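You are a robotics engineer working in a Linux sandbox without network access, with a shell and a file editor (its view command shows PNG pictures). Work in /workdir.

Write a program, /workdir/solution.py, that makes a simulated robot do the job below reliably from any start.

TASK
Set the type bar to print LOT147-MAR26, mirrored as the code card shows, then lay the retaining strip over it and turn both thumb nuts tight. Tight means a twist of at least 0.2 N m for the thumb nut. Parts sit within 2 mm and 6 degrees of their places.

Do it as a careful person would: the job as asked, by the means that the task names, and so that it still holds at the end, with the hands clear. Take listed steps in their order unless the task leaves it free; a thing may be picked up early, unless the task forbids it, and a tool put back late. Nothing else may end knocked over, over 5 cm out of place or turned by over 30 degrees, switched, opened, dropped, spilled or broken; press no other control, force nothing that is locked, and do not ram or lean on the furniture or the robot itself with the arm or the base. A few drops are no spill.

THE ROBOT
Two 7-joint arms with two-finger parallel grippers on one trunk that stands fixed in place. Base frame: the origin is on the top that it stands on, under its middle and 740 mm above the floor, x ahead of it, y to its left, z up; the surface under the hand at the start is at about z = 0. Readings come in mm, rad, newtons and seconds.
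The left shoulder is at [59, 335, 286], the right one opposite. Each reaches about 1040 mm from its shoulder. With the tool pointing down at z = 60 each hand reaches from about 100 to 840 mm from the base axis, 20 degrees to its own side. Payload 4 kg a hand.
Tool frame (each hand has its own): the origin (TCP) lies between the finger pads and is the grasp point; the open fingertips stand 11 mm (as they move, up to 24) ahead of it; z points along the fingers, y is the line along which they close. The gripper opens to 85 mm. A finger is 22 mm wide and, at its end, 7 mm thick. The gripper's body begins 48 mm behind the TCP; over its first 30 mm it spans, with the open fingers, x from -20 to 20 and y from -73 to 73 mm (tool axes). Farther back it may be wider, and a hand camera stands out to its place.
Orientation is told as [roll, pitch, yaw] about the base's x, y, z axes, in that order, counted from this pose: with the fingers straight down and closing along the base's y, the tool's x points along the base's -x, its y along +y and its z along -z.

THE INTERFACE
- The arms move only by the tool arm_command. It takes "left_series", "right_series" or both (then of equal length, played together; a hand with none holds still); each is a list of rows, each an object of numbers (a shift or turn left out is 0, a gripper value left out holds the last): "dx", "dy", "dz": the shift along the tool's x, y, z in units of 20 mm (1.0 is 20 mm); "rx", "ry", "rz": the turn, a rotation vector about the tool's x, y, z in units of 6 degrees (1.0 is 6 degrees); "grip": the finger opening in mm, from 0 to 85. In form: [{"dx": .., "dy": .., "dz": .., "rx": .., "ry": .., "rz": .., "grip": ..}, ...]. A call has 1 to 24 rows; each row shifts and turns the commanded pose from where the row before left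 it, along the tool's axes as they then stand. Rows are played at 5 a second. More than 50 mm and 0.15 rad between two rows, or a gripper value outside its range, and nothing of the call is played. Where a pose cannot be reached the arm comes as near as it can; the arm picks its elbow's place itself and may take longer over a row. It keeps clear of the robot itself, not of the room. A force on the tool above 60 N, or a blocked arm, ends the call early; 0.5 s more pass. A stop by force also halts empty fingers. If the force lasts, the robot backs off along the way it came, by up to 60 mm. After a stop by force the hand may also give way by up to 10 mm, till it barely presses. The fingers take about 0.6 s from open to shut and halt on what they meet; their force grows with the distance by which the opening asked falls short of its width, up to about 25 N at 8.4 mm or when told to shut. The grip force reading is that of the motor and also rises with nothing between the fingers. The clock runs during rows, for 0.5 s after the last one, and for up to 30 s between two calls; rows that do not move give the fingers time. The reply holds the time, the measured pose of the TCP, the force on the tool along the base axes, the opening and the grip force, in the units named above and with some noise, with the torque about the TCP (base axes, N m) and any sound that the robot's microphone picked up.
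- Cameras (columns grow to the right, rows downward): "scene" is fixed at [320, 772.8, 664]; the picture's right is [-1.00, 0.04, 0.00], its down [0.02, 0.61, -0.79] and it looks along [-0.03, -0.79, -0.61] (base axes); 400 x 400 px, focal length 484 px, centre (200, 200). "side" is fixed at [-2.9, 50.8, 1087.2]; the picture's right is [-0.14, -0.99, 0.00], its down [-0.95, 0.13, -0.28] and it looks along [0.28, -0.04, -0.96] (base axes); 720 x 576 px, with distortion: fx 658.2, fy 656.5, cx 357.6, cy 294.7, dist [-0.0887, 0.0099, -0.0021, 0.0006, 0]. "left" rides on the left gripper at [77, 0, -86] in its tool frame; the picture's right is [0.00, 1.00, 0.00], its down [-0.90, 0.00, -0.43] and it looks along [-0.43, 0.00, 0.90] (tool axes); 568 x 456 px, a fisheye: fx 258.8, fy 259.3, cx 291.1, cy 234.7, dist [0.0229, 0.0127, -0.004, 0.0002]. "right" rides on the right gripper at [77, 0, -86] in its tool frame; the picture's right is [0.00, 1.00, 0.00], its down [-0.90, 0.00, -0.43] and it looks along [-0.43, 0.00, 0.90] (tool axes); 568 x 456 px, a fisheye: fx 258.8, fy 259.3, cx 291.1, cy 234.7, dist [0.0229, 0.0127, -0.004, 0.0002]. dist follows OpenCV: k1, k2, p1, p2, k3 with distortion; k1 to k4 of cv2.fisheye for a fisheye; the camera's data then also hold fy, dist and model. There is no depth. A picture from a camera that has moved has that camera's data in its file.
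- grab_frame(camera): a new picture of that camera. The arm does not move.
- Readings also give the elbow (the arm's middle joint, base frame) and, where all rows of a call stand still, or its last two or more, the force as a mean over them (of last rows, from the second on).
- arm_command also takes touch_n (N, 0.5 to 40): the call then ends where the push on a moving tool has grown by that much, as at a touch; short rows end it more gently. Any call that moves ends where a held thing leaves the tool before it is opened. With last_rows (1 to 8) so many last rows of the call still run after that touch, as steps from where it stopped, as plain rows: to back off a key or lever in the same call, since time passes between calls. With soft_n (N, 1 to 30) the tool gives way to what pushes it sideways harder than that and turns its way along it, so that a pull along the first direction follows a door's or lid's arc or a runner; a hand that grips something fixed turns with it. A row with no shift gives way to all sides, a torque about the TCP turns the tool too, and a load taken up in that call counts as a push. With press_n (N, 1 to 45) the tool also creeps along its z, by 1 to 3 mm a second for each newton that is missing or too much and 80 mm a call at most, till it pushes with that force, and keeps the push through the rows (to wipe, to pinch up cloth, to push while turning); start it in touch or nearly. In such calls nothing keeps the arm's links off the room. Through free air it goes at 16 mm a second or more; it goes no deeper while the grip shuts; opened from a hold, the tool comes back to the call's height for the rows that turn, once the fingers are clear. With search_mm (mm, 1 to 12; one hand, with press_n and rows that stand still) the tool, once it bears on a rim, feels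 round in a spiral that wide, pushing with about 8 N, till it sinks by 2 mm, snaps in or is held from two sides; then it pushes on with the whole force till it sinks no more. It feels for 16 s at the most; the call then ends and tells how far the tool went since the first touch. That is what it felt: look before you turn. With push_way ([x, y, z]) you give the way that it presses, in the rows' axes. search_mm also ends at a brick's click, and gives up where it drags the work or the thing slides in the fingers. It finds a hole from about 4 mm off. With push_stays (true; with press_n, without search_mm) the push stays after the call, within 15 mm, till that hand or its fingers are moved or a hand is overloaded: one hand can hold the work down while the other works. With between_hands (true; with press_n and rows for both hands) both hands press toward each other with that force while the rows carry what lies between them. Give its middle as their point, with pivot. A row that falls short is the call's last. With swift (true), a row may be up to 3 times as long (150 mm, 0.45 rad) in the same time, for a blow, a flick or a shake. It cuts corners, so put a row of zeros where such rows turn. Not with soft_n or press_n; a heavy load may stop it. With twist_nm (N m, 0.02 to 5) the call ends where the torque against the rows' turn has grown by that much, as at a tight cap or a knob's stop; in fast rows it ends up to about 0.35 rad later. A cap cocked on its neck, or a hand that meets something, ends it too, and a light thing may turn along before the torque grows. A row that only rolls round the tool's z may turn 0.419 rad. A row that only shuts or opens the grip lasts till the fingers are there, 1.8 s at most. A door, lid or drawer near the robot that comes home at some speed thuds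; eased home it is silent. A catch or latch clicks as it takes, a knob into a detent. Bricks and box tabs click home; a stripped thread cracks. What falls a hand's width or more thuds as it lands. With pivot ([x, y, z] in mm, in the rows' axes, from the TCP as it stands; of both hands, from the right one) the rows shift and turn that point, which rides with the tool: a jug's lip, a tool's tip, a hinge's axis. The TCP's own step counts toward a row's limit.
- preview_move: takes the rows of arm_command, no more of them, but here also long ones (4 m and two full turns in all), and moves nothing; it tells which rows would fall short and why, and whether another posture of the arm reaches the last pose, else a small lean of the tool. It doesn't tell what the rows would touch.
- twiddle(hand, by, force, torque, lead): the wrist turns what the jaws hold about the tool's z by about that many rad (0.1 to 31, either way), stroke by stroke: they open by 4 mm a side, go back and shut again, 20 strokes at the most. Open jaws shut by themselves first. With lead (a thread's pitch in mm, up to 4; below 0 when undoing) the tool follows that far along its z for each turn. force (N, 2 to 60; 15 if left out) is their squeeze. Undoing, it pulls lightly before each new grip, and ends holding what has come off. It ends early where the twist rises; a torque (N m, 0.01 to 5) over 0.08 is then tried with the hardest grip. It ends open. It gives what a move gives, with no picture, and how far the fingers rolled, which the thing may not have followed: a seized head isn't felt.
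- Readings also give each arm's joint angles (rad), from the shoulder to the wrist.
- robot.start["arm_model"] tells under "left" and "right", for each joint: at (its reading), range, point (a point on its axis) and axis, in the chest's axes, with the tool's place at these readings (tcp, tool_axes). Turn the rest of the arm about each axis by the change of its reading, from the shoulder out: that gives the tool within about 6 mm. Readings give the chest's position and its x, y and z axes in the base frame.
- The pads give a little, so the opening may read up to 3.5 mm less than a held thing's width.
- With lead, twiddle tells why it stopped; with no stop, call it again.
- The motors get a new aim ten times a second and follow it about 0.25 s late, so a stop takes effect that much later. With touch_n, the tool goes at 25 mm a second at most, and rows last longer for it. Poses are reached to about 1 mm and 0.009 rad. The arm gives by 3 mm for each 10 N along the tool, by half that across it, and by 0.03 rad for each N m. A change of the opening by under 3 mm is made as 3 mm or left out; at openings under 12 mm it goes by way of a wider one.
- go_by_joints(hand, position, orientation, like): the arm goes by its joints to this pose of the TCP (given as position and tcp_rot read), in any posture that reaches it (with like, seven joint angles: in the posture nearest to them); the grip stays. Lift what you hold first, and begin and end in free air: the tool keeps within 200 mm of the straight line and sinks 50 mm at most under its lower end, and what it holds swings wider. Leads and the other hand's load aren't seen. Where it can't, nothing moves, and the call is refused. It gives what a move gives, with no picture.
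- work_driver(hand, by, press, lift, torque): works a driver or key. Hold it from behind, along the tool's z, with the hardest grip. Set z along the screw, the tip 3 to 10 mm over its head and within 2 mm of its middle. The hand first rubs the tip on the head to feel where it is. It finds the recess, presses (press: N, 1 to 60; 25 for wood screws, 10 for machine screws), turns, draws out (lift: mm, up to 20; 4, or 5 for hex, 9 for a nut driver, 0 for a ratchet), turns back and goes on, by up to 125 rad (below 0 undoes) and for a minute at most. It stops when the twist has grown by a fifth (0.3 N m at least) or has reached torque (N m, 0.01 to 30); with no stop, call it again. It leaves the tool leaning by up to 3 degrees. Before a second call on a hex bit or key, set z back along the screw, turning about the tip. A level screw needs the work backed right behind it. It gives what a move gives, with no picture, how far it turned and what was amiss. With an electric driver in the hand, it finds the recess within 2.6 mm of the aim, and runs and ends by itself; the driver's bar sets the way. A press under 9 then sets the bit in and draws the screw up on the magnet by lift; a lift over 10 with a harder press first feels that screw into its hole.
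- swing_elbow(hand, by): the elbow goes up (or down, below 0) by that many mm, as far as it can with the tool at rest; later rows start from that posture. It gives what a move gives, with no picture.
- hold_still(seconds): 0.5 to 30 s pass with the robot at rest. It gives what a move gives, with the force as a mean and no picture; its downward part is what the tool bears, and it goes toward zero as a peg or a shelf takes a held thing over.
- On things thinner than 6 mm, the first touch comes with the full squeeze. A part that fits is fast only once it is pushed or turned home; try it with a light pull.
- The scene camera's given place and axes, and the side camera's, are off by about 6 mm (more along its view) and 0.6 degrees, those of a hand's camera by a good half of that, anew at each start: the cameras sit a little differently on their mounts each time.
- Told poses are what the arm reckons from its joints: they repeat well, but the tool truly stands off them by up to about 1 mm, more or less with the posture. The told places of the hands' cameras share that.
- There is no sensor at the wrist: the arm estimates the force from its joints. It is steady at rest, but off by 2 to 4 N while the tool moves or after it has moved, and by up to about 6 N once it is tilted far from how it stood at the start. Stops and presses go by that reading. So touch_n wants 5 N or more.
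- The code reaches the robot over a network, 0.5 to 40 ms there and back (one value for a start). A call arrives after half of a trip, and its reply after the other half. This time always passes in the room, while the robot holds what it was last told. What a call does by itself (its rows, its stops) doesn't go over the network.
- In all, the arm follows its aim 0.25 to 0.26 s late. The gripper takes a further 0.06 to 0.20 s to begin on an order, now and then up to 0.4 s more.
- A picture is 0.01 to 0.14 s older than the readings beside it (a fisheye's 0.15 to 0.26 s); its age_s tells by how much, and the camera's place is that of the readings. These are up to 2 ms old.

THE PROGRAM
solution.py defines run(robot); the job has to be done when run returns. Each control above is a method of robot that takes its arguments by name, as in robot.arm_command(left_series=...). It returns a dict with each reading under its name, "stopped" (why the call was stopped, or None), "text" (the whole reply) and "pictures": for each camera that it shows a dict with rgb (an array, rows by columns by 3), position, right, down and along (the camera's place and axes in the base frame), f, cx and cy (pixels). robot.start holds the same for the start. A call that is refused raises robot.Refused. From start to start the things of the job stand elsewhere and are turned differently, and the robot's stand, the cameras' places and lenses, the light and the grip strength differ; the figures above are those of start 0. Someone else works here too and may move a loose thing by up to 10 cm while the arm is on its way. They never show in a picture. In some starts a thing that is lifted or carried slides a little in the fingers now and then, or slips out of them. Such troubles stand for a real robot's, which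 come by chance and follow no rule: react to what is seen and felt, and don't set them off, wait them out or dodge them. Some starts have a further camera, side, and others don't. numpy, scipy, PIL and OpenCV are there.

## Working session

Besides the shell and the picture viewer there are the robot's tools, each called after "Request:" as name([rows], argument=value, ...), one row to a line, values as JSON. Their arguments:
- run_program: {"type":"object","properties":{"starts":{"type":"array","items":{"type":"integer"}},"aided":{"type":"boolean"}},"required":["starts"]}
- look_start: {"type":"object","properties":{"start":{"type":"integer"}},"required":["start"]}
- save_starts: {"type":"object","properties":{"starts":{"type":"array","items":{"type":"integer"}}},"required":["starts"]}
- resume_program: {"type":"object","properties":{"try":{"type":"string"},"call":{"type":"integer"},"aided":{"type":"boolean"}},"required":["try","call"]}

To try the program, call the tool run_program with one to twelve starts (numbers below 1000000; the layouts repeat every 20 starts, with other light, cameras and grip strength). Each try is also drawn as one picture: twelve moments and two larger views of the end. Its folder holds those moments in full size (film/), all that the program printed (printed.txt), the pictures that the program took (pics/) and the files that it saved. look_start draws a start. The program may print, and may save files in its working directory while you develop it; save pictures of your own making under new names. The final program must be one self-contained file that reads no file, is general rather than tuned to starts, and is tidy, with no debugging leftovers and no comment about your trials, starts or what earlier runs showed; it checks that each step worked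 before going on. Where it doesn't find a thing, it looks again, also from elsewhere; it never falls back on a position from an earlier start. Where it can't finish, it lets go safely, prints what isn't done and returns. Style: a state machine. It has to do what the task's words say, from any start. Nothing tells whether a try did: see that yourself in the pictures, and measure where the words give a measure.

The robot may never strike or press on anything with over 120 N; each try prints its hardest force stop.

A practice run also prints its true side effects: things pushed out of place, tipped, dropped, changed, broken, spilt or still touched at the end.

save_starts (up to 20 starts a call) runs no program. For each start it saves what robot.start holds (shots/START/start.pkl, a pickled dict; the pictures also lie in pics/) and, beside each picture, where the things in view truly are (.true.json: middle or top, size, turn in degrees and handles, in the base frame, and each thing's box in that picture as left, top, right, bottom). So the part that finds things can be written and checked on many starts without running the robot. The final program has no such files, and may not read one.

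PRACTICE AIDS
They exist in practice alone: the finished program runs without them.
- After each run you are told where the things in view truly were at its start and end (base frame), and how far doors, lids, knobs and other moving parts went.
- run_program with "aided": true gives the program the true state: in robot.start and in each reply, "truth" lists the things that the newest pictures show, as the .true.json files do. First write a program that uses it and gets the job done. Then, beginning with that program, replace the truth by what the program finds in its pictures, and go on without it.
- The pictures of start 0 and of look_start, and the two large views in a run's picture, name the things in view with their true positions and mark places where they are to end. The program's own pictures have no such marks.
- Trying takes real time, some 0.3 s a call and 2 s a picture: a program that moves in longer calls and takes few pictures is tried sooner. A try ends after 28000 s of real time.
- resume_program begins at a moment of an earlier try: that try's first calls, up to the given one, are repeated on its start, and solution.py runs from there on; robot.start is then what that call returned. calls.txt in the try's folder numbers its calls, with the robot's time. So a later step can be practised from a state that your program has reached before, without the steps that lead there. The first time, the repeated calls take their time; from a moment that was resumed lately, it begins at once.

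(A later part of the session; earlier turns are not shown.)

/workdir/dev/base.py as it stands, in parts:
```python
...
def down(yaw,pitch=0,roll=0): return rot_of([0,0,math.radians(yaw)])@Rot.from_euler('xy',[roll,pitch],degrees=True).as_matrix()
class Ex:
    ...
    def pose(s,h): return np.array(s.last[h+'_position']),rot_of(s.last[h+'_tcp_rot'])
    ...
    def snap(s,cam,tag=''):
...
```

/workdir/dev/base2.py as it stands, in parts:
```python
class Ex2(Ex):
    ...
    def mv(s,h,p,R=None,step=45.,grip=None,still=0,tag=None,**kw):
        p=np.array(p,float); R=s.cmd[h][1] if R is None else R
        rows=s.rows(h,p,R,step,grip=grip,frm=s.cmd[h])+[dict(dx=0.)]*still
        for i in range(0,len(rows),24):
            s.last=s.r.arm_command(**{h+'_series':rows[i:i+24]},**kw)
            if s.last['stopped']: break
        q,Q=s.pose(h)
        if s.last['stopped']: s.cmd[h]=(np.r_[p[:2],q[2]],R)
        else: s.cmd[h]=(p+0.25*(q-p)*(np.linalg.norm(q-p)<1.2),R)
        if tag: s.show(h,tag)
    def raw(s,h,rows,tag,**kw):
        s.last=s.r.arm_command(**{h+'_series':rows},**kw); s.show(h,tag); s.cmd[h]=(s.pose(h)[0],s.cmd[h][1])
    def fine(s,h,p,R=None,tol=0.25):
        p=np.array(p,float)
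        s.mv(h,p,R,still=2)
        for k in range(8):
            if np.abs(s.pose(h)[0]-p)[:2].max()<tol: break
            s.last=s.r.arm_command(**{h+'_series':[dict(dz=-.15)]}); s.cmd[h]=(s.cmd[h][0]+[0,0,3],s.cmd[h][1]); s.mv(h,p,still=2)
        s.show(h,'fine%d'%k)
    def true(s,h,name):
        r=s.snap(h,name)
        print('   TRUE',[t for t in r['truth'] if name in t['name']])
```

Request:
run_program(starts=[0], aided=true)

```text
start 0: the program ran to its end; ended at 178 s after 140 calls; force stops 0; side effects: lt strip is still touched; picture: runs/006_start0/film.png
truly, at the start (base frame, mm): letter l slug middle [297.0, -284.0, 21.0], turned -86.0 degrees; letter o slug middle [239.0, -285.0, 21.0], turned -93.0 degrees; letter t slug middle [299.0, 251.0, 21.0], turned 84.0 degrees; figure one slug middle [351.0, 200.0, 21.0], turned -96.0 degrees; figure four slug middle [240.0, -373.0, 21.0], turned -91.0 degrees; figure seven slug middle [305.0, 295.0, 21.0], turned -101.0 degrees; dash slug middle [368.0, 331.0, 21.0], turned -92.0 degrees; letter m slug middle [356.0, 244.0, 21.0], turned -101.0 degrees; letter a slug middle [310.0, 339.0, 21.0], turned -94.0 degrees; letter r slug middle [296.0, -240.0, 21.0], turned 96.0 degrees; figure two slug middle [238.0, -241.0, 21.0], turned 94.0 degrees; figure six slug middle [362.0, 288.0, 21.0], turned -94.0 degrees; retaining strip middle [395.0, 0.0, 16.0], turned -90.0 degrees; thumb nut middle [304.0, 24.0, 6.0], turned 51.0 degrees; thumb nut middle [473.0, -123.0, 6.0], turned -83.0 degrees; code card middle [605.0, 205.0, 133.0], turned -80.0 degrees
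truly, at the end (base frame, mm): letter l slug middle [293.0, -282.0, 15.0], turned -91.0 degrees; letter o slug middle [238.0, -285.0, 21.0], turned -93.0 degrees; letter t slug middle [299.0, 251.0, 21.0], turned 84.0 degrees; figure one slug middle [351.0, 200.0, 21.0], turned -96.0 degrees; figure four slug middle [240.0, -373.0, 21.0], turned -91.0 degrees; figure seven slug middle [305.0, 295.0, 21.0], turned -101.0 degrees; dash slug middle [368.0, 331.0, 21.0], turned -92.0 degrees; letter m slug middle [356.0, 244.0, 21.0], turned -101.0 degrees; letter a slug middle [310.0, 339.0, 21.0], turned -94.0 degrees; letter r slug middle [295.0, -240.0, 21.0], turned 96.0 degrees; figure two slug middle [237.0, -241.0, 21.0], turned 94.0 degrees; figure six slug middle [362.0, 288.0, 21.0], turned -94.0 degrees; retaining strip middle [217.0, 3.0, 53.0], turned -90.0 degrees; thumb nut middle [304.0, 24.0, 6.0], turned 51.0 degrees; thumb nut middle [473.0, -123.0, 6.0], turned -83.0 degrees; strip rest middle [395.0, 0.0, 6.0], turned -90.0 degrees
re four rt 2.6 None
   TRUE [{'name': 'figure four slug', 'centre': [240.0, -373.0, 21.0], 'size': [14.0, 24.0, 34.0], 'yaw': -91.0, 'tilt': 0, 'foot_top_z': [4.0, 38.0]}]
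search [210.2, 36.0, 58.3] [-0.024, -0.005, -1.567] F [-3.0, 3.6, 8.0] T [-0.22, -0.24, 0.12] w 0.0 20.1 t 147.4 None {'the right tool went since the first touch': [3.5, -7.9, 0.0]}
snap 22 right figure four rt 2.9 None
   TRUE [{'name': 'figure four slug', 'centre': [240.0, -373.0, 21.0], 'size': [14.0, 24.0, 34.0], 'yaw': -91.0, 'tilt': 0, 'foot_top_z': [4.0, 38.0]}]
open [210.0, 35.7, 58.5] [-0.024, -0.007, -1.567] F [0.6, 0.7, -1.0] T [-0.14, -0.04, 0.09] w 30.1 0.1 t 149.0 None {}
snap 23 right figure four rt 2.3 None
   TRUE [{'name': 'figure four slug', 'centre': [240.0, -373.0, 21.0], 'size': [14.0, 24.0, 34.0], 'yaw': -91.0, 'tilt': 0, 'foot_top_z': [4.0, 38.0]}]
snap 24 right strip rt 2.6 None
snap 25 right strip rt 2.1 None
closed [397.3, -2.5, 28.7] [-0.025, -0.007, -1.574] F [-0.9, 1.1, 0.5] T [-0.2, -0.11, 0.13] w 41.9 24.5 t 155.8 None {}
lift [398.0, 1.0, 107.1] [-0.025, -0.007, -1.574] F [-0.2, 0.7, -2.2] T [-0.24, -0.05, -0.09] w 41.9 24.6 t 157.1 None {}
snap 26 right strip rt 2.2 None
   TRUE [{'name': 'retaining strip', 'centre': [397.0, 3.0, 94.0], 'size': [282.0, 42.0, 8.0], 'yaw': -90.0, 'tilt': 0, 'foot_top_z': [90.0, 98.0]}, {'name': 'strip rest', 'centre': [395.0, 0.0, 6.0], 'size': [172.0, 60.0, 12.0], 'yaw': -90.0, 'tilt': 0, 'foot_top_z': [0.0, 12.0]}]
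fine7 [217.6, 0.9, 88.2] [-0.025, -0.007, -1.574] F [-0.6, 1.3, -2.8] T [-0.47, -0.1, 0.06] w 41.9 24.6 t 174.6 None {}
snap 27 right strip rt 2.1 None
   TRUE [{'name': 'retaining strip', 'centre': [217.0, 3.0, 75.0], 'size': [282.0, 42.0, 8.0], 'yaw': -90.0, 'tilt': 0, 'foot_top_z': [71.0, 79.0]}, {'name': 'strip rest', 'centre': [395.0, 0.0, 6.0], 'size': [172.0, 60.0, 12.0], 'yaw': -90.0, 'tilt': 0, 'foot_top_z': [0.0, 12.0]}]
down [217.3, 0.8, 66.1] [-0.025, -0.007, -1.574] F [0.0, 0.7, 0.0] T [-0.42, 0.05, 0.07] w 41.9 25.1 t 178.0 stopped in row 14 (right hand): the force on the tool changed by as much as was asked; the commanded pose now lies on the row's line, as far along as the tool got {}
snap 28 right strip rt 2.1 None
   TRUE [{'name': 'retaining strip', 'centre': [217.0, 3.0, 53.0], 'size': [282.0, 42.0, 8.0], 'yaw': -90.0, 'tilt': 0, 'foot_top_z': [49.0, 57.0]}, {'name': 'strip rest', 'centre': [395.0, 0.0, 6.0], 'size': [172.0, 60.0, 12.0], 'yaw': -90.0, 'tilt': 0, 'foot_top_z': [0.0, 12.0]}]
```

```bash
cd /workdir; sed 's/the force on the tool changed by as much as was asked; the commanded pose now lies on the row.s line, as far along as the tool got/TOUCH/' runs/006*/printed.txt | cut -c1-420 | head -60; tail -3 runs/006*/calls.txt
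```

```text
snap 0 right glyph rt 2.7 None
snap 1 right glyph rt 1.7 None
snap 2 right glyph rt 1.7 None
snap 3 right glyph rt 1.7 None
touch [267.4, -109.7, 49.7] [0.002, 0.002, -1.569] F [-0.1, 0.1, -1.5] T [-0.16, -0.22, 0.05] w 0.0 20.1 t 21.8 None {}
touch [251.0, -123.5, 49.5] [0.002, 0.002, -1.569] F [-1.1, 0.6, -0.1] T [-0.12, -0.23, 0.08] w 0.0 20.0 t 27.8 None {}
at [333.1, -279.9, 53.4] [-0.019, -0.009, -1.499] F [1.7, -1.0, 30.4] T [-0.46, 0.97, 0.16] w 37.3 2.9 t 32.8 None {}
snap 4 right open rt 2.0 None
closed [331.9, -279.9, 43.1] [-0.002, -0.002, -1.499] F [0.5, 1.0, 0.2] T [-0.2, -0.08, 0.03] w 0.0 19.1 t 34.0 None {}
lift [297.8, -281.3, 113.8] [-0.002, -0.002, -1.501] F [0.3, -0.6, -1.4] T [-0.02, 0.03, 0.14] w 0.0 19.5 t 35.3 None {}
snap 5 right letter l rt 1.8 None
   TRUE [{'name': 'letter l slug', 'centre': [293.0, -282.0, 15.0], 'size': [14.0, 24.0, 34.0], 'yaw': -91.0, 'tilt': 99, 'foot_top_z': [1.0, 30.0]}]
snap 6 right beside rt 2.1 None
fine4 [215.8, -90.5, 74.1] [-0.001, 0.002, -1.574] F [-0.2, 0.2, -1.5] T [-0.06, 0.01, 0.03] w 0.0 19.1 t 49.2 None {}
snap 7 right letter l rt 1.7 None
   TRUE [{'name': 'letter l slug', 'centre': [293.0, -282.0, 15.0], 'size': [14.0, 24.0, 34.0], 'yaw': -91.0, 'tilt': 99, 'foot_top_z': [1.0, 30.0]}]
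down [215.8, -89.7, 58.1] [-0.002, 0.001, -1.572] F [-1.7, 0.5, 0.1] T [-0.2, -0.18, 0.2] w 0.0 18.8 t 51.9 stopped in row 11 (right hand): TOUCH {}
snap 8 right letter l rt 2.3 None
   TRUE [{'name': 'letter l slug', 'centre': [293.0, -282.0, 15.0], 'size': [14.0, 24.0, 34.0], 'yaw': -91.0, 'tilt': 99, 'foot_top_z': [1.0, 30.0]}]
open [215.8, -89.7, 58.0] [-0.003, 0.002, -1.575] F [-0.5, 1.1, -0.6] T [-0.28, -0.08, 0.27] w 30.1 0.1 t 53.1 None {}
snap 9 right letter l rt 1.7 None
   TRUE [{'name': 'letter l slug', 'centre': [293.0, -282.0, 15.0], 'size': [14.0, 24.0, 34.0], 'yaw': -91.0, 'tilt': 99, 'foot_top_z': [1.0, 30.0]}]
at [239.2, -252.5, 102.5] [-0.009, -0.005, -1.615] F [-0.1, 1.7, -2.2] T [-0.38, -0.11, 0.21] w 36.0 0.1 t 56.8 None {'right hand out of reach, approached as far as the arm can': 'row 1 (row 1: joint 4 at its end (1 is at the shoulder); short by 17.0 mm and 0.0 rad)'}
snap 10 right open rt 1.8 None
closed [239.1, -252.5, 102.5] [-0.009, -0.005, -1.615] F [-0.1, 1.5, -2.2] T [-0.35, -0.09, 0.19] w 0.0 20.1 t 57.9 None {}
lift [240.4, -280.9, 114.4] [-0.009, -0.005, -1.613] F [-0.2, 1.0, -1.1] T [-0.09, -0.13, 0.29] w 0.0 20.4 t 59.2 None {}
snap 11 right letter o rt 1.9 None
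   TRUE [{'name': 'letter o slug', 'centre': [238.0, -285.0, 21.0], 'size': [14.0, 24.0, 34.0], 'yaw': -93.0, 'tilt': 0, 'foot_top_z': [4.0, 38.0]}]
snap 12 right beside rt 2.1 None
fine7 [214.6, -71.7, 73.7] [-0.01, -0.005, -1.562] F [-1.2, 1.0, -1.3] T [-0.2, -0.2, 0.08] w 0.0 20.0 t 80.6 None {}
snap 13 right letter o rt 2.8 None
   TRUE [{'name': 'letter o slug', 'centre': [238.0, -285.0, 21.0], 'size': [14.0, 24.0, 34.0], 'yaw': -93.0, 'tilt': 0, 'foot_top_z': [4.0, 38.0]}]
down [213.5, -72.2, 58.3] [-0.01, -0.005, -1.562] F [-0.8, 0.0, 0.1] T [-0.12, 0.03, 0.08] w 0.0 20.4 t 83.1 stopped in row 10 (right hand): TOUCH {}
snap 14 right letter o rt 2.0 None
   TRUE [{'name': 'letter o slug', 'centre': [238.0, -285.0, 21.0], 'size': [14.0, 24.0, 34.0], 'yaw': -93.0, 'tilt': 0, 'foot_top_z': [4.0, 38.0]}]
search [214.9, -70.6, 58.2] [-0.014, -0.009, -1.564] F [-4.1, -2.1, 8.0] T [-0.2, -0.08, 0.15] w 0.0 20.3 t 100.3 None {'the right tool went since the first touch': [1.3, 1.4, 0.0]}
snap 15 right letter o rt 2.4 None
   TRUE [{'name': 'letter o slug', 'centre': [238.0, -285.0, 21.0], 'size': [14.0, 24.0, 34.0], 'yaw': -93.0, 'tilt': 0, 'foot_top_z': [4.0, 38.0]}]
open [215.1, -70.4, 58.2] [-0.014, -0.007, -1.566] F [-0.4, 0.2, 0.2] T [0.01, -0.13, 0.11] w 30.1 0.0 t 101.9 None {}
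snap 16 right letter o rt 2.0 None
   TRUE [{'name': 'letter o slug', 'centre': [238.0, -285.0, 21.0], 'size': [14.0, 24.0, 34.0], 'yaw': -93.0, 'tilt': 0, 'foot_top_z': [4.0, 38.0]}]
at [235.6, -250.8, 101.7] [-0.016, -0.007, -1.571] F [-1.4, -0.1, 0.1] T [0.03, -0.31, 0.24] w 36.0 0.0 t 106.0 None {'right hand out of reach, approached as far as the arm can': 'row 1 (row 1: joint 4 at its end (1 is at the shoulder); short by 17.0 mm and 0.0 rad)'}
snap 17 right open rt 3.8 None
closed [235.7, -250.8, 101.6] [-0.016, -0.009, -1.571] F [-1.5, -0.2, -0.1] T [0.04, -0.32, 0.24] w 0.0 21.0 t 107.2 None {}
lift [238.5, -269.5, 105.1] [-0.024, -0.007, -1.571] F [-1.3, 1.1, 0.0] T [-0.29, -0.21, 0.01] w 0.0 20.0 t 108.0 None {'right hand out of reach, approached as far as the arm can': 'row 1 (row 1: joint 4 at its end (1 is at the shoulder); short by 20.0 mm and 0.0 rad)'}
snap 18 right figure four rt 3.0 None
   TRUE [{'name': 'figure four slug', 'centre': [240.0, -373.0, 21.0], 'size': [14.0, 24.0, 34.0], 'yaw': -91.0, 'tilt': 0, 'foot_top_z': [4.0, 38.0]}]
snap 19 right beside rt 2.9 None
fine7 [207.4, 43.4, 63.3] [-0.023, -0.009, -1.555] F [1.0, 0.7, -1.0] T [-0.07, 0.19, 0.09] w 0.0 20.0 t 128.8 None {}
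snap 20 right figure four rt 2.6 None
   TRUE [{'name': 'figure four slug', 'centre': [240.0, -373.0, 21.0], 'size': [14.0, 24.0, 34.0], 'yaw': -91.0, 'tilt': 0, 'foot_top_z': [4.0, 38.0]}]
down [206.7, 43.8, 58.4] [-0.021, -0.007, -1.555] F [1.0, 0.6, 0.1] T [-0.2, 0.16, 0.01] w 0.0 20.2 t 130.2 stopped in row 4 (right hand): TOUCH {}
snap 21 right figure four rt 2.6 None
   TRUE [{'name': 'figure four slug', 'centre': [240.0, -373.0, 21.0], 'size': [14.0, 24.0, 34.0], 'yaw': -91.0, 'tilt': 0, 'foot_top_z': [4.0, 38.0]}]
search [210.2, 36.0, 58.3] [-0.024, -0.005, -1.567] F [-3.0, 3.6, 8.0] T [-0.22, -0.24, 0.12] w 0.0 20.1 t 147.4 None {'the right tool went since the first touch': [3.5, -7.9, 0.0]}
snap 22 right figure four rt 2.9 None
   TRUE [{'name': 'figure four slug', 'centre': [240.0, -373.0, 21.0], 'size': [14.0, 24.0, 34.0], 'yaw': -91.0, 'tilt': 0, 'foot_top_z': [4.0, 38.0]}]
open [210.0, 35.7, 58.5] [-0.024, -0.007, -1.567] F [0.6, 0.7, -1.0] T [-0.14, -0.04, 0.09] w 30.1 0.1 t 149.0 None {}
snap 23 right figure four rt 2.3 None
   TRUE [{'name': 'figure four slug', 'centre': [240.0, -373.0, 21.0], 'size': [14.0, 24.0, 34.0], 'yaw': -91.0, 'tilt': 0, 'foot_top_z': [4.0, 38.0]}]
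138 174.7 s grab_frame
139 178.0 s arm_command
140 178.0 s grab_frame
```

```bash
cd /workdir; python3 - <<'E'
s=open('dev/base2.py').read()
s=s.replace("        if s.last['stopped']: s.cmd[h]","        if any('out of reach' in k for k in s.last): print(s.last['text']); raise SystemExit\n        if s.last['stopped']: s.cmd[h]")
s=s.replace("s.cmd[h]=(s.pose(h)[0],s.cmd[h][1])","s.cmd[h]=s.pose(h) if kw else s.cmd[h]")
s=s.replace("print('   TRUE',[t for t in r['truth'] if name in t['name']])","print('   TRUE',[(t['centre'],t['yaw'],t['tilt'],t['foot_top_z']) for t in r['truth'] if name in t['name']])")
open('dev/base2.py','w').write(s)
E
cat > dev/ex4.py <<'E'
def run(robot):
    e=Ex2(robot); h='right'; off=np.array([.8,.25,0]); B=np.array([215.83,.24,0])
    e.mv('left',[300,520,280],down(30))
    e.mv(h,[215,-100,110],down(-90),grip=0)
    e.mv(h,[215.8,-123.3,90]); e.mv(h,[215.8,-123.3,60],step=2,touch_n=5,tag='stud')
    e.mv(h,[215.8,-110,110],grip=36)
    def slug(name,x,y,yaw,k,dx=0,dy=0,search=False):
        R=down(yaw); u=R[:,0]; p=np.array([x,y,43.5])+off+3*u
        e.mv(h,p+[0,0,60],R,grip=36); e.mv(h,p,step=20,still=2,tag='at'); e.snap(h,'open')
        e.raw(h,[dict(grip=0.)],'closed'); e.mv(h,p+[0,0,70],still=2,tag='lift'); e.true(h,name)
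        q=B+[dx,(k-5.5)*17+3+dy,0]
        e.mv(h,q+[50,0,110],down(-90)); e.mv(h,q+[50,0,78],still=2); e.snap(h,'beside')
        e.mv(h,q+[0,0,110]); e.fine(h,q+[0,0,76]); e.true(h,name)
        e.mv(h,q+[0,0,52],step=2,touch_n=6,tag='down'); e.true(h,name)
        if search:
            e.raw(h,[dict(dx=0.)]*2,'search',press_n=8,search_mm=3); e.true(h,name)
        e.raw(h,[dict(grip=30.)],'open'); e.mv(h,e.cmd[h][0]+[0,0,50],still=2); e.true(h,name)
    slug('letter l',297,-284,-86,0)
    slug('letter r',296,-240,-84,1,dy=1.3,search=True)
    slug('figure one',351,200,-96,2,dx=-1.2,dy=-1,search=True)
    p=np.array([395,0,36.5])+off
    e.mv(h,p+[0,0,70],down(-90),grip=58,still=2); e.snap(h,'strip'); e.mv(h,p,step=20,still=2); e.snap(h,'strip')
    e.raw(h,[dict(grip=0.)],'closed'); e.mv(h,p+[0,0,70],still=2,tag='lift'); e.true(h,'strip')
    e.mv(h,B+[0,0,105]); e.fine(h,B+[0,0,84]); e.true(h,'strip')
    e.mv(h,B+[0,0,52],step=2,touch_n=8,tag='down'); e.true(h,'strip')
    if e.pose(h)[0][2]>61:
        e.raw(h,[dict(dx=0.)]*2,'search',press_n=8,search_mm=3); e.true(h,'strip')
E
cat dev/base.py dev/base2.py dev/ex4.py > solution.py
```

```text
(no output)
```

Request:
run_program(starts=[0], aided=true)

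```text
start 0: the program ran to its end; ended at 104 s after 94 calls; force stops 0; side effects: lt strip is still touched; picture: runs/007_start0/film.png
truly, at the start (base frame, mm): letter l slug middle [297.0, -284.0, 21.0], turned -86.0 degrees; letter o slug middle [239.0, -285.0, 21.0], turned -93.0 degrees; letter t slug middle [299.0, 251.0, 21.0], turned 84.0 degrees; figure one slug middle [351.0, 200.0, 21.0], turned -96.0 degrees; figure four slug middle [240.0, -373.0, 21.0], turned -91.0 degrees; figure seven slug middle [305.0, 295.0, 21.0], turned -101.0 degrees; dash slug middle [368.0, 331.0, 21.0], turned -92.0 degrees; letter m slug middle [356.0, 244.0, 21.0], turned -101.0 degrees; letter a slug middle [310.0, 339.0, 21.0], turned -94.0 degrees; letter r slug middle [296.0, -240.0, 21.0], turned 96.0 degrees; figure two slug middle [238.0, -241.0, 21.0], turned 94.0 degrees; figure six slug middle [362.0, 288.0, 21.0], turned -94.0 degrees; retaining strip middle [395.0, 0.0, 16.0], turned -90.0 degrees; thumb nut middle [304.0, 24.0, 6.0], turned 51.0 degrees; thumb nut middle [473.0, -123.0, 6.0], turned -83.0 degrees; code card middle [605.0, 205.0, 133.0], turned -80.0 degrees
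truly, at the end (base frame, mm): letter l slug middle [215.0, -94.0, 39.0], turned -90.0 degrees; letter o slug middle [239.0, -285.0, 21.0], turned -93.0 degrees; letter t slug middle [299.0, 251.0, 21.0], turned 84.0 degrees; figure one slug middle [215.0, -60.0, 39.0], turned -89.0 degrees; figure four slug middle [240.0, -373.0, 21.0], turned -91.0 degrees; figure seven slug middle [305.0, 295.0, 21.0], turned -101.0 degrees; dash slug middle [368.0, 331.0, 21.0], turned -92.0 degrees; letter m slug middle [356.0, 244.0, 21.0], turned -101.0 degrees; letter a slug middle [310.0, 339.0, 21.0], turned -94.0 degrees; letter r slug middle [215.0, -76.0, 39.0], turned 90.0 degrees; figure two slug middle [238.0, -241.0, 21.0], turned 94.0 degrees; figure six slug middle [362.0, 288.0, 21.0], turned -94.0 degrees; retaining strip middle [216.0, 0.0, 38.0], turned -90.0 degrees; thumb nut middle [304.0, 24.0, 6.0], turned 51.0 degrees; thumb nut middle [473.0, -123.0, 6.0], turned -83.0 degrees; strip rest middle [395.0, 0.0, 6.0], turned -90.0 degrees
8, 113.6] [-0.002, 0.0, -1.672] F [-0.7, 0.9, -0.4] T [-0.08, -0.25, 0.29] w 18.4 25.0 t 59.0 None {}
snap 14 right figure one rt 1.8 None
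   TRUE [([352.0, 201.0, 91.0], -97.0, 1, [74.0, 108.0])]
snap 15 right beside rt 2.1 None
fine0 [214.4, -57.5, 76.5] [-0.002, 0.0, -1.573] F [-0.3, 0.0, -0.1] T [-0.17, 0.03, 0.28] w 18.0 24.9 t 64.3 None {}
snap 16 right figure one rt 1.8 None
   TRUE [([214.0, -60.0, 54.0], -91.0, 1, [37.0, 72.0])]
down [215.1, -57.3, 61.2] [-0.002, 0.0, -1.573] F [-0.7, 0.8, 0.5] T [-0.03, -0.02, 0.26] w 18.0 24.6 t 67.0 stopped in row 11 (right hand): the force on the tool changed by as much as was asked; the commanded pose now lies on the row's line, as far along as the tool got {}
snap 17 right figure one rt 1.8 None
   TRUE [([215.0, -59.0, 39.0], -91.0, 0, [22.0, 56.0])]
search [215.6, -57.6, 61.3] [-0.01, 0.005, -1.55] F [-1.0, 2.3, 1.0] T [-0.3, -0.07, 0.22] w 18.0 25.3 t 73.3 stopped in row 2 (right hand): it sank and bears again, or is held from two sides; the commanded pose is now the measured one {'the right tool went since the first touch': [0.5, -0.3, 0.2]}
snap 18 right figure one rt 2.0 None
   TRUE [([215.0, -60.0, 39.0], -89.0, 1, [22.0, 56.0])]
open [215.6, -57.6, 61.2] [-0.01, 0.005, -1.551] F [-0.2, 2.0, 0.1] T [-0.3, -0.08, 0.24] w 30.1 0.0 t 74.3 None {}
snap 19 right figure one rt 1.8 None
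   TRUE [([215.0, -60.0, 39.0], -89.0, 0, [22.0, 56.0])]
snap 20 right strip rt 1.8 None
snap 21 right strip rt 2.1 None
closed [396.2, 0.2, 36.8] [0.002, 0.004, -1.574] F [-1.6, 0.4, -0.2] T [-0.19, -0.19, 0.06] w 41.9 24.7 t 81.1 None {}
lift [395.7, -0.0, 106.8] [0.002, 0.004, -1.574] F [0.1, 0.1, -2.5] T [0.08, 0.05, 0.03] w 41.9 24.4 t 82.4 None {}
snap 22 right strip rt 1.8 None
   TRUE [([396.0, 0.0, 86.0], -90.0, 0, [82.0, 90.0]), ([395.0, 0.0, 6.0], -90.0, 0, [0.0, 12.0])]
fine7 [215.8, 0.1, 83.7] [0.001, 0.004, -1.574] F [-0.9, 0.4, -1.9] T [-0.19, -0.11, 0.25] w 41.9 25.2 t 100.0 None {}
snap 23 right strip rt 1.8 None
   TRUE [([216.0, 0.0, 63.0], -90.0, 0, [59.0, 67.0]), ([395.0, 0.0, 6.0], -90.0, 0, [0.0, 12.0])]
down [215.5, 0.0, 58.9] [0.001, 0.002, -1.574] F [1.4, 0.8, -0.9] T [-0.12, 0.22, 0.03] w 41.9 24.8 t 103.7 stopped in row 16 (right hand): the force on the tool changed by as much as was asked; the commanded pose now lies on the row's line, as far along as the tool got {}
snap 24 right strip rt 2.3 None
   TRUE [([216.0, 0.0, 38.0], -90.0, 0, [34.0, 42.0]), ([395.0, 0.0, 6.0], -90.0, 0, [0.0, 12.0])]
```

```bash
cd /workdir; sed 's/the force on the tool changed by as much as was asked; the commanded pose now lies on the row.s line, as far along as the tool got/TOUCH/' runs/007*/printed.txt | cut -c1-320 | sed 's/ rt .*//' | head -56; tail -3 runs/007*/calls.txt
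```

```text
stud [216.6, -122.9, 73.1] [-0.004, -0.002, -1.572] F [-0.4, 0.5, 0.6] T [-0.2, -0.03, 0.03] w 0.0 20.4 t 10.0 stopped in row 10 (right hand): TOUCH {}
at [296.9, -280.9, 43.8] [0.0, 0.002, -1.499] F [0.6, 0.6, -0.5] T [-0.17, -0.1, 0.11] w 36.0 0.1 t 14.3 None {}
snap 0 right open
closed [296.8, -280.9, 43.7] [0.0, 0.002, -1.499] F [0.7, 0.7, -0.6] T [-0.19, -0.09, 0.11] w 18.0 25.4 t 15.5 None {}
lift [297.3, -280.8, 113.4] [0.0, 0.002, -1.499] F [-0.6, 0.0, -0.9] T [-0.05, -0.01, 0.25] w 18.0 24.0 t 16.8 None {}
snap 1 right letter l
   TRUE [([298.0, -285.0, 91.0], -86.0, 0, [74.0, 108.0])]
snap 2 right beside
fine3 [215.9, -90.5, 76.1] [0.002, 0.002, -1.567] F [-1.0, 0.7, -0.7] T [-0.2, -0.16, -0.02] w 18.0 24.5 t 27.5 None {}
snap 3 right letter l
   TRUE [([216.0, -94.0, 54.0], -90.0, 0, [36.0, 71.0])]
down [215.6, -89.8, 72.4] [0.002, 0.004, -1.567] F [-1.1, 0.6, 0.0] T [-0.12, -0.11, 0.04] w 18.0 24.8 t 28.9 stopped in row 5 (right hand): TOUCH {}
snap 4 right letter l
   TRUE [([216.0, -93.0, 50.0], -90.0, 0, [33.0, 67.0])]
open [215.8, -90.7, 72.7] [0.002, 0.004, -1.567] F [-1.1, 0.7, -0.1] T [-0.21, -0.14, 0.03] w 30.1 0.0 t 30.1 None {}
snap 5 right letter l
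   TRUE [([215.0, -94.0, 39.0], -90.0, 0, [22.0, 56.0])]
at [296.9, -236.8, 43.7] [0.002, 0.0, -1.468] F [-0.4, 1.5, -0.5] T [-0.46, -0.14, 0.07] w 36.0 0.1 t 34.6 None {}
snap 6 right open
closed [297.0, -236.7, 43.8] [0.002, 0.0, -1.468] F [-0.4, 1.6, -0.2] T [-0.49, -0.16, 0.08] w 18.0 24.9 t 35.8 None {}
lift [296.4, -236.8, 113.9] [0.002, 0.0, -1.468] F [-0.5, 0.6, -0.3] T [-0.1, -0.06, 0.08] w 18.0 24.5 t 37.1 None {}
snap 7 right letter r
   TRUE [([297.0, -240.0, 91.0], 96.0, 0, [74.0, 108.0])]
snap 8 right beside
fine0 [216.0, -72.2, 76.2] [0.003, 0.0, -1.569] F [-0.7, 1.3, 0.1] T [-0.34, -0.15, -0.01] w 18.0 24.6 t 43.3 None {}
snap 9 right letter r
   TRUE [([216.0, -76.0, 54.0], 90.0, 0, [37.0, 71.0])]
down [216.5, -71.9, 73.4] [0.003, 0.0, -1.569] F [-2.2, 0.8, 0.5] T [-0.24, -0.29, 0.09] w 18.0 24.9 t 44.7 stopped in row 4 (right hand): TOUCH {}
snap 10 right letter r
   TRUE [([216.0, -76.0, 51.0], 90.0, 0, [34.0, 68.0])]
search [214.5, -72.4, 61.7] [0.004, -0.009, -1.569] F [-0.4, 0.4, -0.6] T [-0.35, 0.01, -0.07] w 18.0 24.5 t 50.5 stopped in row 2 (right hand): it sank and bears again, or is held from two sides; the commanded pose is now the measured one {'the right tool went since the first touch': [-1.5, -0.5, -11.4]}
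snap 11 right letter r
   TRUE [([215.0, -76.0, 39.0], 90.0, 0, [22.0, 56.0])]
open [214.5, -72.4, 61.6] [0.004, -0.009, -1.569] F [-0.2, 0.9, -1.2] T [-0.34, -0.01, -0.07] w 30.1 0.0 t 51.5 None {}
snap 12 right letter r
   TRUE [([215.0, -76.0, 39.0], 90.0, 0, [22.0, 56.0])]
at [352.2, 203.2, 43.2] [-0.002, 0.0, -1.672] F [-0.1, 1.7, 0.0] T [-0.3, -0.11, 0.12] w 36.0 0.1 t 56.5 None {}
snap 13 right open
closed [352.2, 203.1, 43.2] [-0.002, 0.0, -1.672] F [-0.1, 1.6, 0.1] T [-0.28, -0.14, 0.12] w 18.4 24.6 t 57.7 None {}
lift [353.0, 203.8, 113.6] [-0.002, 0.0, -1.672] F [-0.7, 0.9, -0.4] T [-0.08, -0.25, 0.29] w 18.4 25.0 t 59.0 None {}
snap 14 right figure one
   TRUE [([352.0, 201.0, 91.0], -97.0, 1, [74.0, 108.0])]
snap 15 right beside
fine0 [214.4, -57.5, 76.5] [-0.002, 0.0, -1.573] F [-0.3, 0.0, -0.1] T [-0.17, 0.03, 0.28] w 18.0 24.9 t 64.3 None {}
snap 16 right figure one
   TRUE [([214.0, -60.0, 54.0], -91.0, 1, [37.0, 72.0])]
down [215.1, -57.3, 61.2] [-0.002, 0.0, -1.573] F [-0.7, 0.8, 0.5] T [-0.03, -0.02, 0.26] w 18.0 24.6 t 67.0 stopped in row 11 (right hand): TOUCH {}
snap 17 right figure one
   TRUE [([215.0, -59.0, 39.0], -91.0, 0, [22.0, 56.0])]
search [215.6, -57.6, 61.3] [-0.01, 0.005, -1.55] F [-1.0, 2.3, 1.0] T [-0.3, -0.07, 0.22] w 18.0 25.3 t 73.3 stopped in row 2 (right hand): it sank and bears again, or is held from two sides; the commanded pose is now the measured one {'the right tool went since the first touch': [0.5, -0.3, 0.2]}
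snap 18 right figure one
   TRUE [([215.0, -60.0, 39.0], -89.0, 1, [22.0, 56.0])]
open [215.6, -57.6, 61.2] [-0.01, 0.005, -1.551] F [-0.2, 2.0, 0.1] T [-0.3, -0.08, 0.24] w 30.1 0.0 t 74.3 None {}
snap 19 right figure one
   TRUE [([215.0, -60.0, 39.0], -89.0, 0, [22.0, 56.0])]
snap 20 right strip
92 100.0 s grab_frame
93 103.7 s arm_command
94 103.7 s grab_frame
```

```bash
cd /workdir; ls; ls dev runs; cat dev/base.py dev/base2.py dev/vw.py dev/geo.py dev/edge.py
```

```text
dev
pics
runs
shots
solution.py
start0
v
dev:
ba.py
base.py
base2.py
cal1.py
d0.npy
edge.py
ex1.py
ex2.py
ex3.py
ex4.py
geo.py
vw.py
x004.npy

runs:
002_start3
003_start0
004_start0
005_start0
006_start0
007_start0
import math, time, pickle
import numpy as np, cv2
from scipy.spatial.transform import Rotation as Rot
R0=np.diag([-1.,1.,-1.])
def rot_of(rpy): return Rot.from_euler('xyz',rpy).as_matrix()@R0
def down(yaw,pitch=0,roll=0): return rot_of([0,0,math.radians(yaw)])@Rot.from_euler('xy',[roll,pitch],degrees=True).as_matrix()
class Ex:
    def __init__(s,robot):
        s.r=robot; s.last=robot.start; s.n=0; s.log=[]
    def pose(s,h): return np.array(s.last[h+'_position']),rot_of(s.last[h+'_tcp_rot'])
    def rows(s,h,p,R,step=45.,astep=0.14,grip=None,frm=None):
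        p0,Ra=frm or s.pose(h)
        rv=Rot.from_matrix(Ra.T@R).as_rotvec()
        n=max(1,math.ceil(np.linalg.norm(p-p0)/step),math.ceil(np.linalg.norm(rv)/astep))
        out=[]
        for i in range(n):
            Ri=Ra@Rot.from_rotvec(rv*i/n).as_matrix()
            d=Ri.T@(p-p0)/n/20; w=np.degrees(rv/n)/6
            row=dict(dx=d[0],dy=d[1],dz=d[2],rx=w[0],ry=w[1],rz=w[2])
            row={k:float(v) for k,v in row.items()}
            if grip is not None: row['grip']=float(grip)
            out.append(row)
        return out
    def go(s,h,p,R,step=45.,grip=None,verbose=True,**kw):
        p=np.array(p,float)
        rows=s.rows(h,p,R,step,grip=grip)
        for i in range(0,len(rows),24):
            t=time.time()
            s.last=s.r.arm_command(**{h+'_series':rows[i:i+24]},**kw)
            if s.last['stopped']: break
        q,Q=s.pose(h)
        if verbose: print(h,'go',p.round(1),'err',(q-p).round(2),np.degrees(Rot.from_matrix(Q@R.T).as_rotvec()).round(2),'q',s.last[h+'_joint angles'],'F',s.last[h+'_ft_force'],'w',s.last[h+'_gripper_width'],'t',s.last['time'],s.last['stopped'],list(s.last['pictures']),'rt %.1f'%(time.time()-t))
    def grip(s,h,g):
        s.last=s.r.arm_command(**{h+'_series':[dict(grip=float(g))]})
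        print('grip',g,s.last[h+'_gripper_width'],s.last[h+'_grasp_force'],s.last['time'])
    def snap(s,cam,tag=''):
        t=time.time()
        r=s.r.grab_frame(camera=cam)
        p=dict(r['pictures'][cam])
        if cam in('left','right'):
            p['tcp']=np.array(r.get(cam+'_position',s.last[cam+'_position'])); p['rpy']=np.array(r.get(cam+'_tcp_rot',s.last[cam+'_tcp_rot']))
        p['cam']=cam; p['tag']=tag; p['truth']=r.get('truth')
        pickle.dump(p,open(f'snap_{s.n:03d}.pkl','wb'))
        print('snap',s.n,cam,tag,'rt %.1f'%(time.time()-t), r.get('time')); s.n+=1
        return r
class Ex2(Ex):
    def __init__(s,robot):
        Ex.__init__(s,robot); s.cmd={h:s.pose(h) for h in('left','right')}
    def show(s,h,tag):
        L=s.last
        print(tag,L[h+'_position'],L[h+'_tcp_rot'],'F',L[h+'_ft_force'],'T',L[h+'_ft_torque'],'w',L[h+'_gripper_width'],L[h+'_grasp_force'],'t',L['time'],L['stopped'],{k:v for k,v in L.items() if not k.startswith(('left_','right_','chest','text','time','stopped','pictures','truth','left j','right j'))})
    def mv(s,h,p,R=None,step=45.,grip=None,still=0,tag=None,**kw):
        p=np.array(p,float); R=s.cmd[h][1] if R is None else R
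        rows=s.rows(h,p,R,step,grip=grip,frm=s.cmd[h])+[dict(dx=0.)]*still
        for i in range(0,len(rows),24):
            s.last=s.r.arm_command(**{h+'_series':rows[i:i+24]},**kw)
            if s.last['stopped']: break
        q,Q=s.pose(h)
        if any('out of reach' in k for k in s.last): print(s.last['text']); raise SystemExit
        if s.last['stopped']: s.cmd[h]=(np.r_[p[:2],q[2]],R)
        else: s.cmd[h]=(p+0.25*(q-p)*(np.linalg.norm(q-p)<1.2),R)
        if tag: s.show(h,tag)
    def raw(s,h,rows,tag,**kw):
        s.last=s.r.arm_command(**{h+'_series':rows},**kw); s.show(h,tag); s.cmd[h]=s.pose(h) if kw else s.cmd[h]
    def fine(s,h,p,R=None,tol=0.25):
        p=np.array(p,float)
        s.mv(h,p,R,still=2)
        for k in range(8):
            if np.abs(s.pose(h)[0]-p)[:2].max()<tol: break
            s.last=s.r.arm_command(**{h+'_series':[dict(dz=-.15)]}); s.cmd[h]=(s.cmd[h][0]+[0,0,3],s.cmd[h][1]); s.mv(h,p,still=2)
        s.show(h,'fine%d'%k)
    def true(s,h,name):
        r=s.snap(h,name)
        print('   TRUE',[(t['centre'],t['yaw'],t['tilt'],t['foot_top_z']) for t in r['truth'] if name in t['name']])
import pickle,cv2,numpy as np,sys
def load(run,i): return pickle.load(open(f'/workdir/runs/{run}/snap_{i:03d}.pkl','rb'))
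def sheet(ims,cols,name,scale=1.0,rgb=True):
    ims=[cv2.resize(i,None,fx=scale,fy=scale,interpolation=cv2.INTER_CUBIC) if scale!=1 else i for i in ims]
    ims=[np.dstack([i]*3) if i.ndim==2 else i for i in ims]
    h=max(i.shape[0] for i in ims); w=max(i.shape[1] for i in ims)
    rows=(len(ims)+cols-1)//cols
    out=np.zeros((rows*(h+2),cols*(w+2),3),np.uint8)
    for k,i in enumerate(ims):
        r,c=divmod(k,cols); out[r*(h+2):r*(h+2)+i.shape[0],c*(w+2):c*(w+2)+i.shape[1]]=np.clip(i,0,255)
    cv2.imwrite('/workdir/v/'+name,out[...,::-1] if rgb else out)
import numpy as np, cv2
from scipy.spatial.transform import Rotation as Rot
class Cam:
    def __init__(s,p,d=None):
        s.p=p; s.rgb=p['rgb']; s.R=np.array([p['right'],p['down'],p['along']],float).T
        u,_,v=np.linalg.svd(s.R); s.R=u@v
        s.c=np.array(p['position'],float)
        if d is not None:
            s.c=s.c+s.R@d[:3]; s.R=s.R@Rot.from_rotvec(d[3:6]).as_matrix()
        s.k=p['dist']; s.f=np.array([p['f'],p['fy']]); s.o=np.array([p['cx'],p['cy']])
    def proj(s,P):
        q=(np.asarray(P,float)-s.c)@s.R
        r=np.hypot(q[...,0],q[...,1])+1e-9; t=np.arctan2(r,q[...,2]); t2=t*t; k=s.k
        td=t*(1+t2*(k[0]+t2*(k[1]+t2*(k[2]+t2*k[3]))))
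        return q[...,:2]*(td/r)[...,None]*s.f+s.o
    def ray(s,uv):
        m=(np.asarray(uv,float)-s.o)/s.f; td=np.linalg.norm(m,axis=-1)+1e-9; t=td.copy(); k=s.k
        for _ in range(8):
            t2=t*t; t=td/(1+t2*(k[0]+t2*(k[1]+t2*(k[2]+t2*k[3]))))
        d=np.concatenate([m*(np.sin(t)/td)[...,None],np.cos(t)[...,None]],-1)
        return d@s.R.T
    def hit(s,uv,z):
        d=s.ray(uv); return s.c+d*((z-s.c[2])/d[...,2])[...,None]
    def ortho(s,x0,x1,y0,y1,z,res):
        # rows: x descending, cols: y descending
        X,Y=np.meshgrid(np.arange(x1,x0,-res),np.arange(y1,y0,-res),indexing='ij')
        uv=s.proj(np.dstack([X,Y,np.full_like(X,z,dtype=float)])).astype(np.float32)
        return cv2.remap(s.rgb,uv[...,0],uv[...,1],cv2.INTER_CUBIC)
from geo import *
from scipy.ndimage import gaussian_filter1d
def pieces(segs,maxlen=13):
    out=[]
    for a,b in segs:
        a=np.array(a,float);b=np.array(b,float)
        n=int(np.ceil(np.linalg.norm(b-a)/maxlen))
        for i in range(n): out.append((a+(b-a)*i/n,a+(b-a)*(i+1)/n))
    return np.array(out)
def valid_mask(rgb):
    h,w=rgb.shape[:2]; v,u=np.mgrid[:h,:w]
    m=(np.hypot(u-291,v-235)<285)&(u>3)&(u<w-4)&(v>3)&(v<h-4)
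    m&=~((v>270)&(abs(u-291)>75))&(v<392)
    return m
def measure(cam,S,w,mask=None,n=12,img=None,pol=True):
    t=np.linspace(0.1,0.9,n)[None,:,None]
    P=S[:,:1]*(1-t)+S[:,1:]*t
    uv=cam.proj(P); tg=np.gradient(uv,axis=1); tg/=np.linalg.norm(tg,axis=-1,keepdims=True)
    nr=np.stack([-tg[...,1],tg[...,0]],-1)
    o=np.arange(-w-1,w+1.01,0.25)
    G=(uv[:,:,None]+nr[:,:,None]*o[:,None]).astype(np.float32)
    img=cam.rgb.astype(np.float32) if img is None else img
    pr=cv2.remap(img,G[...,0].reshape(len(S)*n,-1),G[...,1].reshape(len(S)*n,-1),cv2.INTER_CUBIC).reshape(len(S),n,len(o),-1).mean(1)
    g=gaussian_filter1d(pr,1.5,axis=1,order=1,mode='nearest')*4
    g=-g.mean(-1) if pol else np.linalg.norm(g,axis=-1)
    pk=np.zeros_like(g); pk[:,1:-1]=np.where((g[:,1:-1]>=g[:,:-2])&(g[:,1:-1]>g[:,2:]),g[:,1:-1],0)
    k=np.argmax(pk*np.exp(-0.5*(o/(w*0.6))**2)*(abs(o)<=w),1).clip(1,len(o)-2); i=np.arange(len(S))
    l,m,r=g[i,k-1],g[i,k],g[i,k+1]
    off=o[k]+0.25*0.5*(l-r)/np.minimum(l-2*m+r,-1e-6)
    mid=cam.proj(S.mean(1)); nm=nr.mean(1)
    ok=pk[i,k]>3
    if mask is not None:
        q=uv.round().astype(int); ins=(q[...,0]>=0)&(q[...,0]<mask.shape[1])&(q[...,1]>=0)&(q[...,1]<mask.shape[0])
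        ok&=(ins&mask[q[...,1].clip(0,mask.shape[0]-1),q[...,0].clip(0,mask.shape[1]-1)]).all(1)
    return mid+nm*off[:,None],nm,m,ok
```

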